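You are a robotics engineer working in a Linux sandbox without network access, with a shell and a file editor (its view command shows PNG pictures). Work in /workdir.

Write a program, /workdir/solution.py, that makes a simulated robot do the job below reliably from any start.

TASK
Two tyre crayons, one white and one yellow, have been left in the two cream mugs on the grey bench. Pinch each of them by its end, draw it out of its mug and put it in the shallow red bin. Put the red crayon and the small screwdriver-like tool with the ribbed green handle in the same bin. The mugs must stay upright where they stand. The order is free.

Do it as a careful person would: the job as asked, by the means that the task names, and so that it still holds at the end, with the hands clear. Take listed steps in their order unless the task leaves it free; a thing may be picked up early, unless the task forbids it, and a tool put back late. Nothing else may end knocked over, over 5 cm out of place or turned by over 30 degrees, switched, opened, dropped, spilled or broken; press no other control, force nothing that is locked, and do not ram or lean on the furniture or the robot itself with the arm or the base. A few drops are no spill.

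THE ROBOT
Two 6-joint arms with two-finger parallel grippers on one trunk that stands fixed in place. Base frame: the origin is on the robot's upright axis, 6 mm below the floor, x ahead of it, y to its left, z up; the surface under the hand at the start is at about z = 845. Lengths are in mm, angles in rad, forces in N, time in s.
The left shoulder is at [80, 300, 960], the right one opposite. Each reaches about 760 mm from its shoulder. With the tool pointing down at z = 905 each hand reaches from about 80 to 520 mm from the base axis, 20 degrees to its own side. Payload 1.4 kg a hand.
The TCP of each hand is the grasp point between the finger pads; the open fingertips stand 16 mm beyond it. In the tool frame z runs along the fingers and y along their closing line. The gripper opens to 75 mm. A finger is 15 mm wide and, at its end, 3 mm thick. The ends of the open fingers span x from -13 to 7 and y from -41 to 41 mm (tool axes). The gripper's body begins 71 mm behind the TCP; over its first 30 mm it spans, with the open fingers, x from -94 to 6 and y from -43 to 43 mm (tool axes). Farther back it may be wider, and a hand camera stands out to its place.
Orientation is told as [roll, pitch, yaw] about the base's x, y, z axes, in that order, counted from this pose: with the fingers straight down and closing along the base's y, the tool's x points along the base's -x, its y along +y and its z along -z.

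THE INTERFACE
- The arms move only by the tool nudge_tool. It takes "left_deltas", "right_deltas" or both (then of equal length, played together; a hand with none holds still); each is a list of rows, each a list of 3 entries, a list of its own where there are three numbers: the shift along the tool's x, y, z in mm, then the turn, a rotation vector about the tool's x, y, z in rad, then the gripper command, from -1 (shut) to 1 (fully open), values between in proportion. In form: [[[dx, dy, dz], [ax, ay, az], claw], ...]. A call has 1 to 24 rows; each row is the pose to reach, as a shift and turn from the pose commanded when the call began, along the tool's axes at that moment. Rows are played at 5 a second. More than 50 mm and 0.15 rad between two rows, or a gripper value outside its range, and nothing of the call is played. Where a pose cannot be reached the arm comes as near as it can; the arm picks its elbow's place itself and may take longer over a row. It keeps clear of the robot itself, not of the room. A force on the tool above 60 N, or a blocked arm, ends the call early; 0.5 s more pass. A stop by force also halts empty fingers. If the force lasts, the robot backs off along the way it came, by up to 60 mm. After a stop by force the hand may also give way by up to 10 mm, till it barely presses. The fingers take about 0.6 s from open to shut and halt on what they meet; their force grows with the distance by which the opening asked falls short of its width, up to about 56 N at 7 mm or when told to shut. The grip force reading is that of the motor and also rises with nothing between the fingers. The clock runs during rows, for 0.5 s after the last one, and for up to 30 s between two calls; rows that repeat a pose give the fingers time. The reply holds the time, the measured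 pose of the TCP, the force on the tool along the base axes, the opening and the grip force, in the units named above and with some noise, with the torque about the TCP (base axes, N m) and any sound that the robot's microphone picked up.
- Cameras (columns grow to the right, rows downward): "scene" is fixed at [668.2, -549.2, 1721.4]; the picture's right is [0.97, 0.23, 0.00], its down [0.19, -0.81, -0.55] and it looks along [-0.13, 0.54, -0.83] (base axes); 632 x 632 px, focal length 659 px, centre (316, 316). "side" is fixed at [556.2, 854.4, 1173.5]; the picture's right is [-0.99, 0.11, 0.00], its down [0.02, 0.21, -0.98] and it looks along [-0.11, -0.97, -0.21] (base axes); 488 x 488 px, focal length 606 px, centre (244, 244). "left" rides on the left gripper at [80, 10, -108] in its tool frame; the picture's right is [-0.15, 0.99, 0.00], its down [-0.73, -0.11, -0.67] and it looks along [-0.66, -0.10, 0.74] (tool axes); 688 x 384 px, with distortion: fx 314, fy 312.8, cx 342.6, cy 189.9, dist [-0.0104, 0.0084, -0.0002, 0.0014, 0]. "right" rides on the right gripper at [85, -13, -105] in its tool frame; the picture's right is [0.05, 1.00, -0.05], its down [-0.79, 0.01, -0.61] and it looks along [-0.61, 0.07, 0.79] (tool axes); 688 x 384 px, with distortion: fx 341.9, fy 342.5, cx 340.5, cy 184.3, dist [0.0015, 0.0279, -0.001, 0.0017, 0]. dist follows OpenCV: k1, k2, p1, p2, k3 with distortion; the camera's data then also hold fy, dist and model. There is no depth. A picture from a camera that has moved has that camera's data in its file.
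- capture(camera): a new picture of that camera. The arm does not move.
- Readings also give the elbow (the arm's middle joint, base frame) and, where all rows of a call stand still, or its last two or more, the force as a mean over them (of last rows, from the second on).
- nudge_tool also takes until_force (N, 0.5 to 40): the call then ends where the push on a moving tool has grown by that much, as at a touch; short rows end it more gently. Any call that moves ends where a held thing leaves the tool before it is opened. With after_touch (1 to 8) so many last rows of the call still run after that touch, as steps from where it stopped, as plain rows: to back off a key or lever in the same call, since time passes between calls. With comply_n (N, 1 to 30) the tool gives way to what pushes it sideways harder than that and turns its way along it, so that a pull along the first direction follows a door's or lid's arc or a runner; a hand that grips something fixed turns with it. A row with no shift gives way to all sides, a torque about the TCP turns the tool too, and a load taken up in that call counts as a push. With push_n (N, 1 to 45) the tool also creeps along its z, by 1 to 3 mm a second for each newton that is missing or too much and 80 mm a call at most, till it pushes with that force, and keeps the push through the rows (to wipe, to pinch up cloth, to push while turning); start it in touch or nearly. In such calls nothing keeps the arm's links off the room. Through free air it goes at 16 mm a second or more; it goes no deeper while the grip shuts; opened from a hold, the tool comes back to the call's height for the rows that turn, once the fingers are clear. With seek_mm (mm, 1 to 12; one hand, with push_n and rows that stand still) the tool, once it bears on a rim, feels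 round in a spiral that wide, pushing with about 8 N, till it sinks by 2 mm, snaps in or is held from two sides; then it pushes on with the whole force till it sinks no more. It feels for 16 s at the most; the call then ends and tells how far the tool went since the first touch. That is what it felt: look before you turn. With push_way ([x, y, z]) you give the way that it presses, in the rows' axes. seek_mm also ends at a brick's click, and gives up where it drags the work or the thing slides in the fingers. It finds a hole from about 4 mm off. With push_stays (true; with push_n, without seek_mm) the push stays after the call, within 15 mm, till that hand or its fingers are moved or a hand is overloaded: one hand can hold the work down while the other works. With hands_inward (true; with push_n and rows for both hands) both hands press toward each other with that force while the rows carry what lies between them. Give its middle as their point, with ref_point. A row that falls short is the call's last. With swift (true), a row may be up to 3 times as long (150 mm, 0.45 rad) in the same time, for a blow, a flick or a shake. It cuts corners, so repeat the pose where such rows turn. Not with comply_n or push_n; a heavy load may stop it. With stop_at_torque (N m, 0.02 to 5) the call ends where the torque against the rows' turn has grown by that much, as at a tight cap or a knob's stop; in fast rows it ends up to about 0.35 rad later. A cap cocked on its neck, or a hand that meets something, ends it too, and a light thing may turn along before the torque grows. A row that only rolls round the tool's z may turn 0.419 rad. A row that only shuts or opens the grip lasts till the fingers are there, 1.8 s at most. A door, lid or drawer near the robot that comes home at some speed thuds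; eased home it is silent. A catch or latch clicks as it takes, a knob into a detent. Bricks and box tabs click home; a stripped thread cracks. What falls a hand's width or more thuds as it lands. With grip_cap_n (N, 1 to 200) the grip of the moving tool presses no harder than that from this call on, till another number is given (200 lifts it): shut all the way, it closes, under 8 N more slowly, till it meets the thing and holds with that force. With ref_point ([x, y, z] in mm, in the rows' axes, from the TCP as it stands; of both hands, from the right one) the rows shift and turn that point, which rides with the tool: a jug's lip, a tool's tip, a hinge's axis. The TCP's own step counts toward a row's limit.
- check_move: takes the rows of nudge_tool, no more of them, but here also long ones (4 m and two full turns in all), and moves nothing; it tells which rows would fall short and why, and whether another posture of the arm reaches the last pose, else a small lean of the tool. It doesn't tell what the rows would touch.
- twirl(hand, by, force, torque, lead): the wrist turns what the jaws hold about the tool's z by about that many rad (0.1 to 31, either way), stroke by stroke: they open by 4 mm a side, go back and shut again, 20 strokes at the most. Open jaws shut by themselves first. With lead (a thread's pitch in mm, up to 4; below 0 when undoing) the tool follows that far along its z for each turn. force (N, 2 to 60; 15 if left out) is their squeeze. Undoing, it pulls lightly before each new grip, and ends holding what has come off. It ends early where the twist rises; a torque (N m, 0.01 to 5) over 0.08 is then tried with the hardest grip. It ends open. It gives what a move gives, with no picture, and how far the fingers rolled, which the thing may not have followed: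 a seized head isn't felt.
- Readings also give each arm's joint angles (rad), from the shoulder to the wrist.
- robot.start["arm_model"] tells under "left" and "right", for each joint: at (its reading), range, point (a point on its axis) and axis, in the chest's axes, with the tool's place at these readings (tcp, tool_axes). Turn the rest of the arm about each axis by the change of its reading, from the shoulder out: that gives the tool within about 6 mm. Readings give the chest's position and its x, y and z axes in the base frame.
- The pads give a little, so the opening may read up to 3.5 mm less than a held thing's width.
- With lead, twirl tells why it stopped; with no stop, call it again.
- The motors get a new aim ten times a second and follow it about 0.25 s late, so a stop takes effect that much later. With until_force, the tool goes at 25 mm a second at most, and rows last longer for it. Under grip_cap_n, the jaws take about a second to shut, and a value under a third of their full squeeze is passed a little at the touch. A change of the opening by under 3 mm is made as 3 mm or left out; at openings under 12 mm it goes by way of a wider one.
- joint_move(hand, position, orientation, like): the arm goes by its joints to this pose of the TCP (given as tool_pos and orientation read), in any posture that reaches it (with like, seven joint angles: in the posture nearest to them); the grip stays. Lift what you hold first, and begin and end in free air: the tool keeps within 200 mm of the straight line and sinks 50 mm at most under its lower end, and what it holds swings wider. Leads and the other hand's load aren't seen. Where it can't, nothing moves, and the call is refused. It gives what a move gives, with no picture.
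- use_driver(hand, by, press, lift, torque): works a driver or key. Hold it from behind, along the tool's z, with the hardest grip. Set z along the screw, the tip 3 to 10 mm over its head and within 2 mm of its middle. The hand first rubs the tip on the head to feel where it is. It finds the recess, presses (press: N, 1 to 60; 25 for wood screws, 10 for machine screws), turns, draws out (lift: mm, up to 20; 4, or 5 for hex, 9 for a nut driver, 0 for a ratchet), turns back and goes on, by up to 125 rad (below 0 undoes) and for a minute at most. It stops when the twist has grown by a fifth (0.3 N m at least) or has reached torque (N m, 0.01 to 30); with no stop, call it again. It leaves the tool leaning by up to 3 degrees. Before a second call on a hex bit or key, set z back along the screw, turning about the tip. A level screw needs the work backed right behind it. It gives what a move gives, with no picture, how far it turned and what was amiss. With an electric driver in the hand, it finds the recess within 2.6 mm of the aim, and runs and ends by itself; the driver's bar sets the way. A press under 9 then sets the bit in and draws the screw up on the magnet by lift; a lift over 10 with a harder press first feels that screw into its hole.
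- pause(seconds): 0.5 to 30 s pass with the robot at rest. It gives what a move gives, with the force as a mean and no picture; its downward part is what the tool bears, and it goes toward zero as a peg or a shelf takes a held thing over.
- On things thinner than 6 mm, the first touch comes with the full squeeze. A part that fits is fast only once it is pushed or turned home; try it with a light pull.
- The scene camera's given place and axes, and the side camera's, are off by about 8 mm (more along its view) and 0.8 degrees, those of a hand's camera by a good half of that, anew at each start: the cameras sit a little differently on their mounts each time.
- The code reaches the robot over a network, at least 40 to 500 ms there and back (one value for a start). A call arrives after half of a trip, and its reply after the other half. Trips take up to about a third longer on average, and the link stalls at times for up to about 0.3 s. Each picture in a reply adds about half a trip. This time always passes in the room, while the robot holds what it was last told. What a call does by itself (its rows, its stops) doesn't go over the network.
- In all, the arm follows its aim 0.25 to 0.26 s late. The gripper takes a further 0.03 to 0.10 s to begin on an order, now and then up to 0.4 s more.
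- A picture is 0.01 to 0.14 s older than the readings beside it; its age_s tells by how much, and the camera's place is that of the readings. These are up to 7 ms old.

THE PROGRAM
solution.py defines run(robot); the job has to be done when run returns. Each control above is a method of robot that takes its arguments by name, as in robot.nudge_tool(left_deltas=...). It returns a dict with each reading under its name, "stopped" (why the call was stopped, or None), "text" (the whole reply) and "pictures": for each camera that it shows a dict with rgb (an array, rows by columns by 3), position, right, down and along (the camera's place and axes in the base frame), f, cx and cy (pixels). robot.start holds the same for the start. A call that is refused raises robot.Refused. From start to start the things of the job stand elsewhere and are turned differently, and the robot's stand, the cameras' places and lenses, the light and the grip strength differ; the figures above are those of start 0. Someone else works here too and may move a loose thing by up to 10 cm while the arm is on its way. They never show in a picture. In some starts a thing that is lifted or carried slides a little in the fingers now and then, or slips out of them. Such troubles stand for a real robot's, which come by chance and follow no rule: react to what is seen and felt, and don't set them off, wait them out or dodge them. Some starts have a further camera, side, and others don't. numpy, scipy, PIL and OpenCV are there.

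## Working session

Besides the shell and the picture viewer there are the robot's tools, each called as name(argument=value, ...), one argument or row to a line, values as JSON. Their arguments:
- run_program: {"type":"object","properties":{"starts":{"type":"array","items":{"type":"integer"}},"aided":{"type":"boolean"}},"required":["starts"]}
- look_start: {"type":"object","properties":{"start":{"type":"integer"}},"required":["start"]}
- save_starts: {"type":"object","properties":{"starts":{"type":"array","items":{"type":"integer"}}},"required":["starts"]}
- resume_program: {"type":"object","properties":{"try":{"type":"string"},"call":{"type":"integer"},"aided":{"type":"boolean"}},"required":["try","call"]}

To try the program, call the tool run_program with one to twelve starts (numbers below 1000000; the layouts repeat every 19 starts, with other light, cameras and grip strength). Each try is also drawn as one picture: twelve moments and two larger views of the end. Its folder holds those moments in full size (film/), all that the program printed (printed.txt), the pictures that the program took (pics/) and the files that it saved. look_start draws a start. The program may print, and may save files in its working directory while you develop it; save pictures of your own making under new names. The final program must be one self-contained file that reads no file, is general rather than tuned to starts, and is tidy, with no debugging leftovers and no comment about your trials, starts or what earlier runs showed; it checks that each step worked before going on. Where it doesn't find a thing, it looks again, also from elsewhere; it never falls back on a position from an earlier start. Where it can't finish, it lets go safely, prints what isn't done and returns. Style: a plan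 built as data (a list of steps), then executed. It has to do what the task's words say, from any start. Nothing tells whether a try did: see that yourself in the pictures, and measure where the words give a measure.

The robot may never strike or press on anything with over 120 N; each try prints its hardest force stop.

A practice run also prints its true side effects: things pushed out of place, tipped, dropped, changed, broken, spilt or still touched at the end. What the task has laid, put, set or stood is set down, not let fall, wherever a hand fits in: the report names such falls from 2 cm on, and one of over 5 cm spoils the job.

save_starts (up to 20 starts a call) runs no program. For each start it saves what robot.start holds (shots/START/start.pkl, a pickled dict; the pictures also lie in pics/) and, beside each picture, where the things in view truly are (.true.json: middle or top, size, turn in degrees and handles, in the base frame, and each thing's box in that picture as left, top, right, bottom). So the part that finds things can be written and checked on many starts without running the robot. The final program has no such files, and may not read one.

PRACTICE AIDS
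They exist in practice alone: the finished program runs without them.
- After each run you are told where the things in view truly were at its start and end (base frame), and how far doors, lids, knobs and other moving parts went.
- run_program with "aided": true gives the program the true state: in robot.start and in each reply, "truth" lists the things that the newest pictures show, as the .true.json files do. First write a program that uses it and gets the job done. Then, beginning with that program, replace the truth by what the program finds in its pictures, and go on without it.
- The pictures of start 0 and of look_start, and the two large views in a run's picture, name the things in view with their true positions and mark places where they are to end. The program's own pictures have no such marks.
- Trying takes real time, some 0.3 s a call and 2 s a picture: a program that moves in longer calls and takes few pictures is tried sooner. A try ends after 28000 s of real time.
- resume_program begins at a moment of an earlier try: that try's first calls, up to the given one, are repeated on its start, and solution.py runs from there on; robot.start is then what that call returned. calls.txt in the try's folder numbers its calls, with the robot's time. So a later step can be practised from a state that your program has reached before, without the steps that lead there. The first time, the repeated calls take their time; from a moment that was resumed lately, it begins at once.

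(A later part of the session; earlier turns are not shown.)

```bash
cd /workdir && wc -l dev/src/*.py && cat dev/src/10_head.py dev/src/20_shapes.py dev/src/25_arm.py
```

```text
  105 dev/src/10_head.py
  138 dev/src/20_shapes.py
  149 dev/src/25_arm.py
  123 dev/src/30_pictures.py
  266 dev/src/40_world.py
  205 dev/src/45_find.py
  273 dev/src/60_plan.py
  367 dev/src/70_steps.py
   62 dev/src/80_run.py
 1688 total
"""Clear three tyre crayons and a valve core driver into the red bin.

The outlines of the things and of the fingers are fitted to every picture, which
tells where the things are and how far the arms' readings are off.  The job itself
is the list of steps that make_plan builds and run executes.

Units are mm, rad and N.  A pose is a 4 x 4 matrix; most functions also take stacks.
"""
import itertools
from collections import Counter
from contextlib import suppress
from dataclasses import dataclass, field

import cv2
import numpy as np
from scipy import ndimage
from scipy.spatial.transform import Rotation

HANDS = ("left", "right")
IN_MUGS = ("white crayon", "yellow crayon")
ON_BENCH = ("green tool", "red crayon")
X, Y, Z = np.eye(3)
TOOL_DOWN = np.diag([-1.0, 1.0, -1.0])
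WORK_AREA = ((220, 900), (-620, 660))   # x and y range of the bench that is searched
START_HEIGHT = 47.0                     # about how far over the bench the hands start
CELL = 10                               # size of a cell in the map of other things
HOVER, NEAR = 70.0, 22.0                # how high over its goal a hand stops to look
FIRM, LIGHT = 22.0, 4.0                 # squeeze to carry a thing, and to let it turn between the pads
APPROACH = 12.0                         # how much wider than a thing the fingers come to it
FORK = 8.0                              # how far apart the fingers are to push a crayon
THINNEST = 5.5                          # fingers that close farther than this hold no rod
RELEASE = 8.0                           # how far the fingers open to let a thing go
ATTEMPTS = 7                            # how often the steps for one thing may fail


class Trouble(Exception):
    """A step did not work out as planned."""


# ----------------------------------------------------------------------------- geometry

def pose(rotation=np.eye(3), position=(0, 0, 0)):
    rotation, position = np.asarray(rotation, float), np.asarray(position, float)
    result = np.zeros(np.broadcast_shapes(rotation.shape[:-2], position.shape[:-1]) + (4, 4))
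    result[..., :3, :3], result[..., :3, 3], result[..., 3, 3] = rotation, position, 1
    return result


def shift(vector):
    return pose(position=vector)


def turn(axis, angle):
    """Rotation matrices about a unit axis."""
    vector = np.asarray(angle, float)[..., None] * axis
    return Rotation.from_rotvec(vector.reshape(-1, 3)).as_matrix().reshape(vector.shape + (3,))


def turn_about(point, axis, angle):
    return shift(point) @ pose(turn(axis, angle)) @ shift(-point)


def twist(vector):
    """The pose made of a shift and a rotation vector."""
    return pose(turn(vector[..., 3:], 1), vector[..., :3])


def frame(x_axis, y_axis):
    return np.stack(np.broadcast_arrays(x_axis, y_axis, np.cross(x_axis, y_axis)), -1)


def apply(transform, points):
    """Transforms points of shape (..., n, 3)."""
    return points @ np.swapaxes(transform[..., :3, :3], -1, -2) + transform[..., None, :3, 3]


def spot(transform, point):
    """Transforms one point."""
    return apply(transform, np.asarray(point, float)[..., None, :])[..., 0, :]


def norm(vectors):
    return np.sqrt(np.einsum("...i,...i", vectors, vectors))


def unit(vectors):
    return vectors / np.maximum(norm(vectors), 1e-9)[..., None]


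def ramp(value, low, high):
    return np.clip((value - low) / (high - low), 0, 1)


def lack(value, wanted):
    return np.maximum(wanted - value, 0)


def grid(*ranges):
    """All combinations of the given values, one to a row."""
    return np.stack(np.meshgrid(*ranges, indexing="ij"), -1).reshape(-1, len(ranges)).astype(float)


inverse = np.linalg.inv


# ------------------------------------------------------------------------------- shapes
# A shape has convex parts, given by their corners, from which its outline in a picture
# is drawn, and a distance function for what it hides and what would touch it.

def rings(profile, axis, sides):
    """Corners of a turned body, from (radius, place along the axis) pairs."""
    spokes = turn(axis, np.arange(sides) * 2 * np.pi / sides) @ Y
    return np.concatenate([radius * spokes + place * axis for radius, place in profile])


def box_distance(points, corners):
    beyond = np.maximum(corners.min(0) - points, points - corners.max(0))
    x, y, z = np.moveaxis(beyond, -1, 0)
    return norm(np.maximum(beyond, 0)) + np.minimum(np.maximum(np.maximum(x, y), z), 0)


def corner_distance(beside, over):
    """The distance from a block, for points so far beside it and over it."""
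    return np.hypot(np.maximum(beside, 0), np.maximum(over, 0)) + np.minimum(np.maximum(beside, over), 0)


class Mug:
    """Stands on its origin, with the handle toward x."""
    height, floor, lip, wall = 95.0, 7.0, 38.2, 2.0     # lip: middle radius; wall: half of it
    rest, middle, size_spread = 0.0, 48 * Z, 0.01
    parts = [rings([(35.6, 0), (38.1, 3), (40.2, 93), (39.6, 94.4), (38.2, 95)], Z, 48)]
    mouth = rings([(lip, height - wall)], Z, 48)
    handle = np.array([[x, 0.0, z] for x, z in ((48, 79), (54, 81), (59, 80), (63, 77), (69, 67),
                                                (72, 55), (69, 42), (63, 31), (54, 21))])

    def distance(self, points):
        x, y, z = np.moveaxis(points, -1, 0)
        radius, level = np.hypot(x, y), np.clip(z, 0, self.height - self.wall)
        side = np.hypot(radius - self.lip + 0.022 * (self.height - level), z - level) - self.wall
        return np.minimum(side, self.handle_distance(points))

    def handle_distance(self, points):
        x, y, z = np.moveaxis(points, -1, 0)
        return np.maximum(np.hypot(np.hypot(x - 41, z - 51) - 32, y) - 7, self.lip - x)

    def clearances(self, points):
        """Distances from the wall for what has to keep inside it, and for what has to keep outside."""
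        inside, over = self.lip - norm(points[..., :2]), points[..., 2] - self.height + self.wall
        within, without = (corner_distance(side * (inside + 0.022 * over), over) - self.wall for side in (1, -1))
        return [within, np.minimum(without, self.handle_distance(points))]

    def hides(self, points, eye):
        """Whether its wall stands between the points and an eye above them."""
        ray = eye - points
        a, b = (ray[..., :2]**2).sum(-1), (ray * points)[..., :2].sum(-1)
        square = b**2 - a * ((points[..., :2]**2).sum(-1) - (self.lip - 1)**2)
        first, second = ((-b + sign * np.sqrt(np.abs(square))) / a for sign in (-1, 1))
        crossing = np.where(first > 0, first, second)
        return (square > 0) & (crossing > 0) & (points[..., 2] + crossing * ray[..., 2] < self.height + 1)


class Bin:
    """Stands on its origin, long along x, with the low wall toward -y."""
    length, width, height, low, wall, floor = 76.5, 52.5, 46.5, 24.0, 2.5, 3.0
    rest, middle, size_spread, mouth = 0.0, 20 * Z, 0.04, None
    parts = [grid([-length, length], [-width, width], [0, floor]),
             grid([-length, length], [width - wall, width], [0, height]),
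             grid([-length, length], [-width, wall - width], [0, low]),
             grid([-length, wall - length], [-width, width], [0, height]),
             grid([length - wall, length], [-width, width], [0, height])]

    def distance(self, points):
        return np.min([box_distance(points, part) for part in self.parts[1:]], 0)

    def room(self, points):
        """How far inside the walls the points are, seen from above."""
        return (np.array([self.length, self.width]) - self.wall - np.abs(points[..., :2])).min(-1)

    def clearances(self, points):
        """Distances from the walls for what has to keep inside them, and for what has to keep outside."""
        room, z = self.room(points), points[..., 2]
        high_room = self.room(np.maximum(points, [-np.inf, 0, 0]))
        return [np.minimum(corner_distance(room, z - self.low), corner_distance(high_room, z - self.height)),
                corner_distance(-room - self.wall, z - self.height)]

    def hides(self, points, eye):
        """Whether a wall stands between points in the bin and an eye above them."""
        ray = (eye - points) / (eye - points)[..., 2:]
        low, high = (points + lack(points[..., 2:], top) * ray for top in (self.low, self.height))
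        high[..., 1] = np.maximum(high[..., 1], 0)
        return np.minimum(self.room(low), self.room(high)) < 1


class Rod:
    """A turned thing with its blunt end at the origin and its point toward x."""
    size_spread, mouth = 0.01, None

    def __init__(self, *profiles):
        self.parts = [rings(profile, X, 16) for profile in profiles]
        self.radii, self.places = np.concatenate(profiles).T
        self.rest, self.body = profiles[0][1]           # radius and length of the thick part
        self.length, self.middle = self.places[-1], self.body / 2 * X

    def radius(self, place):
        return np.interp(place, self.places, self.radii)

    def distance(self, points):
        side = norm(points[..., 1:]) - self.radius(points[..., 0])
        end = np.abs(points[..., 0] - self.length / 2) - self.length / 2
        return np.where(end > 0, np.hypot(end, np.maximum(side, 0)), side)

    def beads(self, count=13):
        """Centres and radii of balls that fill it."""
        places = np.linspace(self.rest / 2, self.length - 2, count)
        return places[:, None] * X, self.radius(places)


class Fingers:
    """Two wedges on the gripper's body, the given width apart, in the tool frame."""
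    places = np.array([-62.0, -50.0, -46.0, -10.0, 0.0, 16.0])      # along the tool's z
    outer = np.array([24.0, 24.0, 22.3, 7.4, 5.7, 2.8])             # y beyond the pad
    inner = np.array([3.4, 3.4, 3.1, 0.75, 0.1, 0.1])
    slant = np.array([-92.0, -92.0, -61.3, -28.1, -19.0, -4.5])     # x of the slanting edge
    edge, mouth = 6.5, None                                         # x of the straight edge

    def __init__(self, width):
        self.width = width
        self.parts = [self.corners(self.places[i:i + 2]) * [1, side, 1]
                      for side in (1, -1) for i in range(len(self.places) - 1)]
        self.parts.append(grid([-94, 12], [-56, 56], [-90, -63]))

    def corners(self, z):
        """The corners of the +y finger's cross-sections at the places z."""
        outer, inner, slant = (np.interp(z, self.places, v) for v in (self.outer, self.inner, self.slant))
        return np.concatenate([np.stack(np.broadcast_arrays(x, self.width / 2 + y, z), -1)
                               for x in (self.edge, slant) for y in (outer, inner)])


MUG, BIN = Mug(), Bin()
CRAYON = Rod([(8.1, 0), (8.1, 99), (2.0, 115)])
DRIVER = Rod([(10.7, 0), (10.7, 68)], [(1.7, 68.1), (1.7, 120)])


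# --------------------------------------------------------------------------------- arms

class Arm:
    """Kinematics and motion of one arm, in terms of what its motors read.

    A posture is: base yaw, shoulder, elbow, wrist pitch, wrist side tilt, roll.
    """
    FRICTION = np.array([0.004, 0.012, 0.003, 0.002, 0.004, 0.005])    # lag of a moving joint
    GIVE = 0.0014 * np.array([[0, 7.8, 0, 0, 0, 0], [0, 4.6, 4.6, 0, 0, 0], [0, 1.3, 1.3, 3.0, 0, 0]])
    LOWEST = np.array([-1.6, -1.3, 0.52, -1.47, -1.4, -2.0])
    HIGHEST = np.array([1.6, 1.9, 2.85, 1.47, 1.4, 2.0])
    REST = np.array([0.0, -0.65, 2.05, 0.95, 0, 0])                    # these two for the right arm
    OUTLOOKS = np.array([[0.45, -0.25, 1.65, 1.3, 0, 0], [-0.05, 0.05, 1.35, 1.42, 0, -0.3],
                         [0.6, 0.5, 0.85, 1.4, 0, 0.5]])
    MAX_WIDTH, MAX_ROWS = 75.0, 24

    def __init__(self, robot, name):
        self.robot, self.name = robot, name
        model, chest = robot.start["arm_model"][name], robot.start["chest position"]
        base, shoulder, _, elbow, pitch, tilt, roll = np.array(model["point"]) + chest
        roll_axis, forearm = np.array(model["axis"][6]), pitch - elbow
        wrist = roll + roll_axis * ((tilt - roll) @ roll_axis)
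        self.base = np.array([base[0], base[1], shoulder[2]])
        self.offset = norm(shoulder - self.base)
        self.links = norm(np.array([elbow - shoulder, forearm, wrist - pitch]))
        self.crook = model["at"][1] + model["at"][3] - np.arctan2(norm(forearm[:2]), forearm[2])
        self.wrist = np.array(model["tool_axes"]) @ (wrist - model["tcp"] - chest)
        mirror = [-1, 1, 1, 1, -1, -1] if name == "left" else 1
        self.rest, self.outlooks = self.REST * mirror, self.OUTLOOKS * mirror
        self.read(robot.start)
        self.camera = spot(inverse(self.forward(self.posture)), robot.start["pictures"][name]["position"])
        self.aim, self.opening = self.posture, min(self.width, self.MAX_WIDTH)
        self.astray = False     # whether the robot's own aim may differ from the one kept here

    def slopes(self, posture):
        """The angles of upper arm, forearm and last link from the upright."""
        return np.cumsum(posture[..., 1:4], -1) - [0, self.crook, 0]

    def sag(self, posture):
        """About how far each joint gives under the arm's weight."""
        return np.sin(self.slopes(posture)) @ self.GIVE

    def joints(self, posture):
        """The places of the elbow and of the two wrist joints."""
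        slopes, yaw = self.slopes(posture), posture[..., :1]
        out = self.offset + np.cumsum(np.sin(slopes) * self.links, -1)
        up = np.cumsum(np.cos(slopes) * self.links, -1)
        return self.base + np.stack([out * np.cos(yaw), out * np.sin(yaw), up], -1)

    def forward(self, posture):
        yaw, shoulder, elbow, pitch, tilt, roll = np.moveaxis(posture, -1, 0)
        rotation = turn(Z, yaw) @ turn(Y, shoulder + elbow + pitch) @ turn(X, tilt) @ turn(Z, roll)
        return pose(rotation, self.joints(posture)[..., 2, :] - rotation @ self.wrist)

    def backward(self, tool):
        """The posture for a tool pose; the elbow comes out straight where it is too far."""
        wrist = spot(tool, self.wrist) - self.base
        yaw = np.arctan2(wrist[..., 1], wrist[..., 0])
        rest = turn(Z, -yaw) @ tool[..., :3, :3]
        slope = np.arctan2(rest[..., 0, 2], rest[..., 2, 2]) % (2 * np.pi)
        tilt = -np.arcsin(np.clip(rest[..., 1, 2], -1, 1))
        roll = np.arctan2(rest[..., 1, 0], rest[..., 1, 1])
        upper, fore, last = self.links
        out = norm(wrist[..., :2]) - self.offset - last * np.sin(slope)
        up = wrist[..., 2] - last * np.cos(slope)
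        bend = np.arccos(np.clip((out**2 + up**2 - upper**2 - fore**2) / (2 * upper * fore), -1, 1))
        shoulder = np.arctan2(out, up) - np.arctan2(fore * np.sin(bend), upper + fore * np.cos(bend))
        elbow = bend + self.crook
        return np.stack([yaw, shoulder, elbow, slope - shoulder - elbow, tilt, roll], -1)

    def slack(self, posture):
        """How far the posture is from the nearest joint limit; below 0 it is out of reach."""
        return np.minimum(posture - self.LOWEST, self.HIGHEST - posture).min(-1)

    def read(self, reply):
        rotation = Rotation.from_euler("xyz", reply[f"{self.name}_orientation"]).as_matrix()
        self.posture = self.backward(pose(rotation @ TOOL_DOWN, reply[f"{self.name}_tool_pos"]))
        self.width, self.angles = reply[f"{self.name}_gripper_width"], reply[f"{self.name}_joint angles"]

    def play(self, aims, openings=None, **options):
        """Sends one row for each aim."""
        openings = np.broadcast_to(self.opening if openings is None else openings, len(aims))
        for first in range(0, len(aims), self.MAX_ROWS):
            batch = slice(first, first + self.MAX_ROWS)
            steps = inverse(self.forward(self.aim)) @ self.forward(np.array(aims[batch]))
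            rows = [[step[:3, 3].tolist(), Rotation.from_matrix(step[:3, :3]).as_rotvec().tolist(),
                     float(2 * opening / self.MAX_WIDTH - 1)]
                    for step, opening in zip(steps, openings[batch])]
            reply = self.robot.nudge_tool(**{f"{self.name}_deltas": rows}, **options)
            self.read(reply)
            self.aim, self.opening = aims[batch][-1], openings[batch][-1]
            if reply["stopped"] or "out of reach" in reply["text"]:
                self.aim, self.astray = self.posture, True
                print("   ASTRAY", reply["stopped"], [l for l in reply["text"].split("\n") if "reach" in l])  #DEV
            if self.astray:
                self.anchor()
            if reply["stopped"]:
                raise Trouble(f"the {self.name} arm was stopped: {reply['stopped']}")

    def anchor(self):
        """Gives the arm an absolute aim where it stands, so that rows count from a known pose."""
        tool = self.forward(self.posture)
        orientation = Rotation.from_matrix(tool[:3, :3] @ TOOL_DOWN).as_euler("xyz")
        with suppress(self.robot.Refused):
            reply = self.robot.joint_move(hand=self.name, position=tool[:3, 3].tolist(),
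                                          orientation=orientation.tolist(), like=list(self.angles))
            self.aim, self.astray = self.posture, False
            self.read(reply)

    def grip(self, opening, force=200):
        self.play([self.aim] * 2, opening, grip_cap_n=force)

    def follow(self, postures, pace=30.0, opening=None):
        """Moves through the postures at about pace mm a row, leading each joint by its lag."""
        overstretch = lack(np.asarray(postures)[:, 2:3], self.LOWEST[2] - 0.04)
        path = np.vstack([self.posture, postures + overstretch * [0, -0.5, 1, -0.5, 0, 0]])
        if self.slack(path[1:]).min() < -0.045:
            raise Trouble(f"the {self.name} arm cannot reach that far")
        tools = self.forward(path)
        steps = inverse(tools[:-1]) @ tools[1:]
        lengths = np.maximum(norm(steps[:, :3, 3]), 350 * Rotation.from_matrix(steps[:, :3, :3]).magnitude())
        way = np.concatenate([[0], np.cumsum(lengths + 1e-6)])
        count = int(way[-1] / pace) + 3
        speeds = np.minimum(np.minimum(np.arange(count) + 1, count - np.arange(count)), 3)
        shares = np.concatenate([[0], np.cumsum(speeds)]) / speeds.sum()
        rows = np.stack([np.interp(shares * way[-1], way, joint) for joint in path.T], -1)
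        lead = np.clip(self.aim - self.posture, -2 * self.FRICTION, 2 * self.FRICTION)
        aims = [self.posture + lead]
        for before, after in zip(rows, rows[1:]):
            wanted = np.sign(after - before) * self.FRICTION
            lacking = np.where((wanted - lead) * wanted > 0, wanted - lead, 0)
            lead = lead + lacking * ramp(np.abs(after - before), 0, 0.003)
            aims.append(after + lead)
        self.play(aims, opening)

    def settle(self, posture, tolerance=1.0):
        """Works off what friction has left of the way there, mainly with the light wrist joints."""
        goal, ease = self.forward(posture)[:3, 3], np.array([0.3, 0.35, 0.5, 1, 1, 0])
        for _ in range(5):
            places = self.forward(self.posture + 1e-3 * ease * np.eye(7, 6, -1))[:, :3, 3]
            error, slopes = goal - places[0], (places[1:] - places[0]) / 1e-3
            if _ == 0: e0 = error  #DEV
            if norm(error) < tolerance or np.abs(self.aim - self.posture).max() > 0.035:
                break
            change = ease * (slopes @ np.linalg.solve(slopes.T @ slopes + 50**2 * np.eye(3), error))
            self.play([self.aim + np.clip(change, -0.025, 0.025)])
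        print("   settle", _, e0.round(1), (goal - self.forward(self.posture)[:3, 3]).round(1), (1000 * (self.aim - self.posture)).round())  #DEV
```

```bash
cd /workdir && cat dev/src/30_pictures.py dev/src/40_world.py
```

```text
# ----------------------------------------------------------------------------- pictures
# A tone is brightness, red less green and green less blue, in logarithms and counted from
# the grey of the bench.  A colour gives for each of these where it fades in and out.

ANY = (-9, -8, 8, 9)
VIVID = ("red", "green", "yellow")
COLOURS = {
    "red": (ANY, (0.4, 0.65, 8, 9), (-9, -8, 0.45, 0.7)),
    "green": (ANY, (-9, -8, -0.25, -0.1), (-0.1, 0.1, 8, 9)),
    "yellow": (ANY, (-0.3, -0.1, 0.35, 0.5), (0.3, 0.6, 8, 9)),
    "brass": (ANY, (-0.1, 0.0, 0.35, 0.5), (0.1, 0.3, 8, 9)),
    "cream": ((-0.4, 0.15, 8, 9), (-0.25, -0.12, 0.15, 0.35), (-0.2, -0.02, 0.3, 0.45)),
    "chalk": ((0.2, 0.45, 8, 9), (-0.25, -0.12, 0.2, 0.45), (-0.35, -0.2, 0.15, 0.35)),
    "white": ((-0.7, -0.2, 8, 9), (-0.25, -0.12, 0.2, 0.45), (-0.35, -0.2, 0.15, 0.35)),
    "black": ((-9, -8, 0.0, 1.2), (-0.5, -0.25, 0.25, 0.6), (-0.6, -0.3, 0.3, 0.6)),
    "grey": ((-0.55, -0.45, 8, 9), (-0.3, -0.2, 0.1, 0.25), (-0.4, -0.3, 0.1, 0.2)),
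}


def likeness(tones, colours):
    """From 0 to 1, how much the tones look like one of the colours."""
    return np.max([np.prod([np.interp(tones[..., i], fades, [0, 1, 1, 0])
                            for i, fades in enumerate(COLOURS[colour])], 0)
                   for colour in colours.split()], 0)


def sample(image, pixels):
    rows = pixels.reshape(-1, pixels.shape[-2], 2).astype(np.float32)
    values = [cv2.remap(image, some, None, cv2.INTER_LINEAR, borderMode=cv2.BORDER_REPLICATE)
              for some in np.array_split(rows, len(rows) // 30000 + 1)]
    return np.concatenate(values).reshape(pixels.shape[:-1] + image.shape[2:])


class Picture:
    """An undistorted picture, with the readings of the arm that carries its camera."""

    def __init__(self, camera, data, arm):
        self.camera = camera
        self.focal = np.array([data["f"], data.get("fy", data["f"])])
        self.centre = np.array([data["cx"], data["cy"]])
        self.size = np.array(data["rgb"].shape[1::-1])
        lens = np.block([[np.diag(self.focal), self.centre[:, None]], [Z]])
        source, _ = cv2.initUndistortRectifyMap(lens, np.array(data.get("dist", [0.0] * 5)), None,
                                                lens, tuple(self.size), cv2.CV_32FC2)
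        self.rgb = cv2.GaussianBlur(sample(data["rgb"].astype(np.float32), source), (0, 0), 0.7)
        red, green, blue = np.moveaxis(np.log(self.rgb + 8), -1, 0)
        self.tones = np.dstack([(red + green + blue) / 3, red - green, green - blue])
        axes = Rotation.from_matrix(np.transpose([data["right"], data["down"], data["along"]]))
        self.mount = self.nominal = pose(axes.as_matrix(), data["position"])
        inside = ((source > 0) & (source < self.size - 1)).all(-1)
        self.valid = self.unhidden = ndimage.binary_erosion(inside, iterations=4).astype(np.uint8)
        if arm:
            self.posture, self.fingers = arm.posture, Fingers(arm.width)
            self.mount = inverse(arm.forward(arm.posture)) @ self.nominal

    def project(self, points):
        """The pixels of points in the camera's frame."""
        return points[..., :2] / np.maximum(points[..., 2:], 5) * self.focal + self.centre

    def silhouette(self, shape, placing, margin=0):
        mask = np.zeros_like(self.valid)
        for part in shape.parts:
            corners = np.round(8 * self.project(apply(placing, part))).astype(np.int32)
            cv2.fillConvexPoly(mask, cv2.convexHull(corners), 1, shift=3)
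        return cv2.dilate(mask, np.ones((2 * margin + 1,) * 2, np.uint8))

    def border(self, corners, placing):
        """Points round a convex part as the camera sees it, and their outward directions."""
        seen = apply(placing, corners)
        pixels = self.project(seen)
        loop = cv2.convexHull(pixels.astype(np.float32), returnPoints=False)[:, 0]
        loop = np.append(loop, loop[0])
        sides = np.diff(pixels[loop], axis=0)
        way = np.concatenate([[0], np.cumsum(np.minimum(norm(sides), 400) + 1e-6)])
        stops = np.arange(0.5, way[-1], np.clip(way[-1] / 60, 3, 8))
        points = np.stack([np.interp(stops, way, axis) for axis in corners[loop].T], -1)
        return points, unit(sides[np.searchsorted(way, stops) - 1, ::-1] * [1, -1])

    def outline(self, shape, placing):
        """The same for a whole shape, with the near lip of its mouth if that is seen from above."""
        borders = [self.border(part, placing) for part in shape.parts]
        points, outward = (np.concatenate(values) for values in zip(*borders))
        own = self.silhouette(shape, placing)
        outer = sample(own, self.project(apply(placing, points)) + 2.5 * outward) == 0
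        points, outward = points[outer], outward[outer]
        eye = inverse(placing)[:3, 3]
        if shape.mouth is not None and unit(eye - shape.height * Z)[2] > 0.12:
            lip, away = self.border(shape.mouth, placing)
            across = away @ placing[:2, :3]
            near = (across * unit(lip * [1, 1, 0])).sum(-1) > 0
            near &= unit(lip[:, :2]) @ unit(eye[:2]) > 0.45
            points = np.vstack([points, (lip - shape.wall * across)[near]])
            outward = np.vstack([outward, -away[near]])
        return points, outward

    def evidence(self, pixels, outward, colours, span=1.8):
        """From 0 to 1, how much each place looks like the edge of a thing of that colour."""
        inner, outer = (sample(self.tones, pixels + side * outward) for side in (-span, span))
        contrast = norm(inner - outer)
        return likeness(inner, colours) * contrast**2 / (contrast**2 + 0.1**2)

    def contour(self, pixels, outward, colours, span=1.8):
        """The same where the thing's main colour also has to end at that edge."""
        beyond = sample(self.tones, pixels + 2.5 * span * outward)
        return self.evidence(pixels, outward, colours, span) * (1 - likeness(beyond, colours.split()[0]))

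    def edges(self, pixels, outward, colours, reach):
        """The nearest such edges along the outward directions, and how sure each is."""
        steps = np.arange(-reach - 2, reach + 3.1, 0.5)
        lines = pixels[:, None] + steps[:, None] * outward[:, None]
        lines = lines + np.array([-1.5, 0, 1.5])[:, None, None, None] * outward[:, None, ::-1] * [1, -1]
        tones, rgb = sample(self.tones, lines).mean(0), sample(self.rgb, lines).mean(0)
        contrast, change = (norm(np.gradient(values, 0.5, axis=1)) for values in (tones, rgb))
        merit = (contrast >= ndimage.maximum_filter1d(contrast, 5, axis=1)) * ramp(contrast, 0.012, 0.06)
        merit = merit * np.roll(likeness(tones, colours), 4, axis=1) * (np.abs(steps) <= reach)
        if colours.split()[0] in VIVID:
            merit = merit * (1 - np.roll(likeness(tones, colours.split()[0]), -6, axis=1))
        best = (merit * np.exp(-(steps / reach)**2)).argmax(1)
        weights = change**2 * (np.abs(steps - steps[best, None]) < 1.6) + 1e-9
        offsets = weights @ steps / weights.sum(1)
        return pixels + offsets[:, None] * outward, merit[np.arange(len(best)), best]


# ------------------------------------------------------------------ what is where

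@dataclass(eq=False)
class Thing:
    name: str
    shape: object
    colours: str
    carrier: object = None      # a hand's name, another thing, or None for the bench
    base: np.ndarray = None     # its pose on the carrier; None while it has not been found
    views: dict = field(default_factory=dict)   # the last pictures that showed it, with its pose in them
    pivot: float = 0.0          # the place along its x about which it may turn


class Belief:
    """A normal distribution over named groups of unknowns."""

    def __init__(self):
        self.slots, self.mean, self.covariance = {}, np.zeros(0), np.zeros((0, 0))

    def reset(self, name, spreads):
        if name not in self.slots:
            self.slots[name] = len(self.mean) + np.arange(len(spreads))
            self.mean, self.covariance = (np.pad(v, (0, len(spreads))) for v in (self.mean, self.covariance))
        slot = self.slots[name]
        self.mean[slot] = self.covariance[slot] = self.covariance[:, slot] = 0
        self.loosen(name, spreads)

    def loosen(self, name, spreads):
        self.covariance[self.slots[name], self.slots[name]] += np.square(spreads) + 1e-10

    def get(self, name, state=None):
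        return (self.mean if state is None else state)[..., self.slots[name]]

    def slopes(self, function, state):
        """The value of a function of the unknowns and its derivatives."""
        values = function(state + 1e-5 * np.eye(len(state) + 1, len(state), -1))
        return values[0], (values[1:] - values[0]).T / 1e-5

    def update(self, state, errors, slopes, weights):
        """The mean, covariance and surprise that follow from errors measured at the state."""
        prior = inverse(self.covariance)
        covariance = inverse(prior + slopes.T * weights @ slopes)
        change = covariance @ (slopes.T * weights) @ (slopes @ (state - self.mean) - errors)
        return self.mean + change, (covariance + covariance.T) / 2, np.sqrt(change @ prior @ change)


class World:
    """The things' poses and the errors of arms and cameras, estimated together from pictures."""
    FREE = [12, 12, 0.2, 0.002, 0.002, 0.15]    # spread of a thing newly found on a level surface
    ARM_ERRORS = {"base": [12, 12, 12, 0.01, 0.01, 0], "joints": [0.015] * 3 + [0.05] * 3,
                  "play": [0.0012] * 3 + [0.003] * 3, "sag": [0.6] * 6, "mount": [4, 4, 7] + [0.007] * 3}

    def __init__(self, robot, arms):
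        self.robot, self.arms = robot, arms
        self.bin = Thing("red bin", BIN, "red")
        self.mugs = [Thing(f"{side} mug", MUG, "cream") for side in HANDS]
        self.rods = {name: Thing(name, shape, colours) for name, shape, colours in (
            ("green tool", DRIVER, "green brass"), ("red crayon", CRAYON, "red"),
            ("yellow crayon", CRAYON, "yellow"), ("white crayon", CRAYON, "chalk white"))}
        self.things = [self.bin, *self.mugs, *self.rods.values()]
        self.level = min(arm.forward(arm.posture)[2, 3] for arm in arms.values()) - START_HEIGHT
        self.greys, self.clutter = {}, None
        self.tried = []     # tool poses at which the present move has not worked out
        self.belief = Belief()
        self.belief.reset("bench", [10])
        self.belief.reset("girth", [0])
        self.belief.reset("scene", [8, 8, 14, 0.015, 0.015, 0.015])
        for hand, name in itertools.product(HANDS, self.ARM_ERRORS):
            self.belief.reset((hand, name), self.ARM_ERRORS[name])
        for thing in self.things:
            self.belief.reset(thing, np.zeros(6))
            self.belief.reset((thing, "size"), [thing.shape.size_spread])

    def known(self):
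        return [thing for thing in self.things if thing.base is not None]

    def bench(self, state=None):
        return self.level + self.belief.get("bench", state)[..., 0]

    def misreading(self, hand, posture, state=None):
        joints, play, sag = (self.belief.get((hand, name), state) for name in ("joints", "play", "sag"))
        return joints + play + (1 + sag) * self.arms[hand].sag(posture)

    def footing(self, hand, state=None):
        base = self.arms[hand].base
        return shift(base) @ twist(self.belief.get((hand, "base"), state)) @ shift(-base)

    def tool(self, hand, posture=None, state=None):
        """Where the tool truly is at a posture as read."""
        arm = self.arms[hand]
        posture = arm.posture if posture is None else posture
        return self.footing(hand, state) @ arm.forward(posture + self.misreading(hand, posture, state))

    def posture(self, hand, tool):
        """The posture as read at which the tool truly has that pose."""
        posture = self.arms[hand].backward(inverse(self.footing(hand)) @ tool)
        return posture - self.misreading(hand, posture)

    def camera(self, picture, state=None):
        if picture.camera not in HANDS:
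            return picture.mount @ twist(self.belief.get("scene", state))
        error = twist(self.belief.get((picture.camera, "mount"), state))
        return self.tool(picture.camera, picture.posture, state) @ picture.mount @ error

    def pose(self, item, state=None):
        """The pose of a thing, a hand or the bench."""
        if item is None:
            return shift(np.multiply.outer(self.bench(state), Z))
        if item in HANDS:
            return self.tool(item, state=state)
        placed = self.pose(item.carrier, state) @ item.base
        if item not in self.things:
            return placed
        return placed @ shift(item.pivot * X) @ twist(self.belief.get(item, state)) @ shift(-item.pivot * X)

    def scale(self, thing, state=None):
        """The thing's size; a six-sided crayon also looks thicker from one side than from another."""
        if thing not in self.things:
            return pose()
        girth = self.belief.get("girth", state) * (Y + Z) * (thing.shape is CRAYON)
        return pose((1 + self.belief.get((thing, "size"), state) + girth)[..., None] * np.eye(3))

    def solid(self, thing, state=None):
        """Carries the thing's shape to its true place and size."""
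        return self.pose(thing, state) @ self.scale(thing, state)

    def middle(self, thing):
        return spot(self.pose(thing), thing.shape.middle)

    def put(self, thing, carrier, where, spreads, pivot=None):
        thing.base, thing.carrier, thing.views = inverse(self.pose(carrier)) @ where, carrier, {}
        thing.pivot = thing.shape.middle[0] if pivot is None else pivot
        self.belief.reset(thing, spreads)

    def forget(self, thing):
        thing.base, thing.carrier, thing.views = None, None, {}

    def correct(self, thing, change):
        """Moves the estimate of a thing in its own frame and keeps its pictures."""
        views = {picture: placing @ change for picture, placing in thing.views.items()}
        self.put(thing, thing.carrier, self.pose(thing) @ change, np.multiply(self.FREE, 0.25))
        thing.views = views

    def distance(self, points, things):
        """How far the points are from the nearest of the things, up to 85 mm."""
        result = np.full(points.shape[:-1], 85.0)
        for thing in things:
            near = norm(points - self.middle(thing)) < 165
            distances = thing.shape.distance(apply(inverse(self.solid(thing)), points[near]))
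            result[near] = np.minimum(result[near], distances)
        return result

    def visible(self, picture, thing, camera, solid):
        """The part of the thing's outline that nothing known hides, and its share of the whole."""
        placing = inverse(camera) @ solid
        points, outward = picture.outline(thing.shape, placing)
        seen = apply(placing, points)
        pixels = picture.project(seen)
        if not len(points):
            return points, pixels, outward, 0
        if thing in self.things:
            free = (sample(picture.unhidden, pixels) > 0) & (seen[:, 2] > 30)
        else:
            free = (sample(picture.valid, pixels) > 0) & (points[:, 2] > -28)
        starts = apply(solid, points)
        rays, lengths = unit(camera[:3, 3] - starts), norm(camera[:3, 3] - starts)
        for other in self.known():
            offsets = spot(self.solid(other), other.shape.middle) - starts
            along = (offsets * rays).sum(-1)
            near = free & (norm(offsets - along[:, None] * rays) < 100) & (along > -100) & (along < lengths + 100)
            if other is not thing and near.any():
                steps = np.clip(along[near, None] + np.arange(-99, 100, 3), 4, lengths[near, None])
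                trail = starts[near, None] + steps[..., None] * rays[near, None]
                free[near] = self.distance(trail, [other]).min(-1) > 0.6
        return points[free], pixels[free], outward[free], free.mean()

    def match(self, picture, thing, needed=0.45):
        """Fits the thing's outline near where it is expected.

        Gives the share of the outline that was found, or None where too little is in view.
        """
        self.belief.reset("girth", [0.06])
        belief, state = self.belief, self.belief.mean

        def view(state):
            return self.visible(picture, thing, self.camera(picture, state), self.solid(thing, state))

        def project(states):
            placings = inverse(self.camera(picture, states)) @ self.solid(thing, states)
            return picture.project(apply(placings, points))

        points, pixels, outward, share = view(state)
        if len(points) < 10:
            return None
        _, slopes = belief.slopes(lambda states: project(states).mean(1), state)
        spread = slopes @ belief.covariance @ slopes.T + np.eye(2)
        limits = np.minimum(np.sqrt(np.diag(spread)) * 3.5, 90) // 1.5
        zoom = picture.focal[0] / norm(self.camera(picture)[:3, 3] - apply(self.solid(thing), points).mean(0))
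        if limits.max() > max(20, 14 * zoom) and share < 0.6 and thing.carrier is None:
            return None
        shifts = 1.5 * grid(*(np.arange(-limit, limit + 1) for limit in limits))
        merit = picture.evidence(pixels + shifts[:, None], outward, thing.colours, 2.5).mean(1)
        pixels = pixels + shifts[np.argmax(merit - 0.01 * (shifts @ inverse(spread) * shifts).sum(1))]
        for reach in (8, 6, 4, 3, 2)[0 if limits.max() > 8 else 2:]:
            edges, sureness = picture.edges(pixels, outward, thing.colours, reach)
            misses = ((pixels - edges) * outward).sum(1) / 2
            for _ in range(3):
                errors, slopes = belief.slopes(lambda states: ((project(states) - edges) * outward).sum(-1), state)
                weights = sureness / ((reach / 3)**2 + misses**2) * min(1, 16 / len(points))
                better, covariance, surprise = belief.update(state, errors, slopes, weights)
                state, misses = better, errors + slopes @ (better - state)
            points, pixels, outward, _ = view(state)
            if len(points) < 8:
                return 0
        edges, sureness = picture.edges(pixels, outward, thing.colours, 2)
        support = np.mean((sureness > 0.2) & (norm(edges - pixels) < 1.5))
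        self.last = (support, surprise, len(points))  #DEV
        if support < needed or surprise > 7:
            return 0
        belief.mean, belief.covariance = state, covariance
        belief.reset("girth", [0])
        return support

    def capture(self, camera):
        picture = Picture(camera, self.robot.capture(camera=camera)["pictures"][camera], self.arms.get(camera))
        if camera not in self.greys:
            bench = grid(np.arange(350, 700, 10), np.arange(-350, 350, 10), [self.bench()])
            pixels = picture.project(apply(inverse(picture.nominal), bench))
            self.greys[camera] = np.median(sample(picture.tones, pixels)[sample(picture.valid, pixels) > 0], 0)
        picture.tones -= self.greys[camera]
        if camera in HANDS:
            picture.trust = self.match(picture, Thing("fingers", picture.fingers, "black", camera, pose()), 0.8)
            placing = inverse(self.camera(picture)) @ self.tool(camera)
            picture.unhidden = picture.valid & ~picture.silhouette(picture.fingers, placing, 4)
        return picture

    def fit(self, picture):
        """Fits all known things to the picture, doubting the arm's errors anew if they fit badly."""
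        belief, hand = self.belief, picture.camera
        before, outcomes = (belief.mean, belief.covariance), []
        things = [thing for thing in self.known() if thing.carrier in (None, *self.mugs)]
        for doubt in (0.01, 0.3, 1) if hand in HANDS else (0,):
            belief.mean, belief.covariance = (values.copy() for values in before)
            if doubt:
                belief.reset((hand, "play"), self.ARM_ERRORS["play"])
                for name in ("base", "joints"):
                    belief.loosen((hand, name), np.multiply(doubt, self.ARM_ERRORS[name]))
            shares = {thing: self.match(picture, thing) for thing in things[::-1 if doubt == 1 else 1]}
            found = [thing for thing in shares if shares[thing]]
            if not outcomes or len(found) > 1:
                merit = sum(shares[thing] for thing in found) - 0.4 * bool(outcomes)
                outcomes.append((merit, belief.mean, belief.covariance, shares))
            if sum(share - 0.7 for share in shares.values() if share is not None) >= 0:
                break
        _, belief.mean, belief.covariance, shares = max(outcomes, key=lambda outcome: outcome[0])
        picture.pose = self.camera(picture)
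        picture.missing = [thing for thing in shares if shares[thing] == 0]
        picture.shares = shares  #DEV
        for thing in filter(shares.get, shares):
            self.note(picture, thing)

    def note(self, picture, thing):
        thing.views = dict(list(thing.views.items())[-7:])
        thing.views[picture] = inverse(self.camera(picture)) @ self.pose(thing)
```

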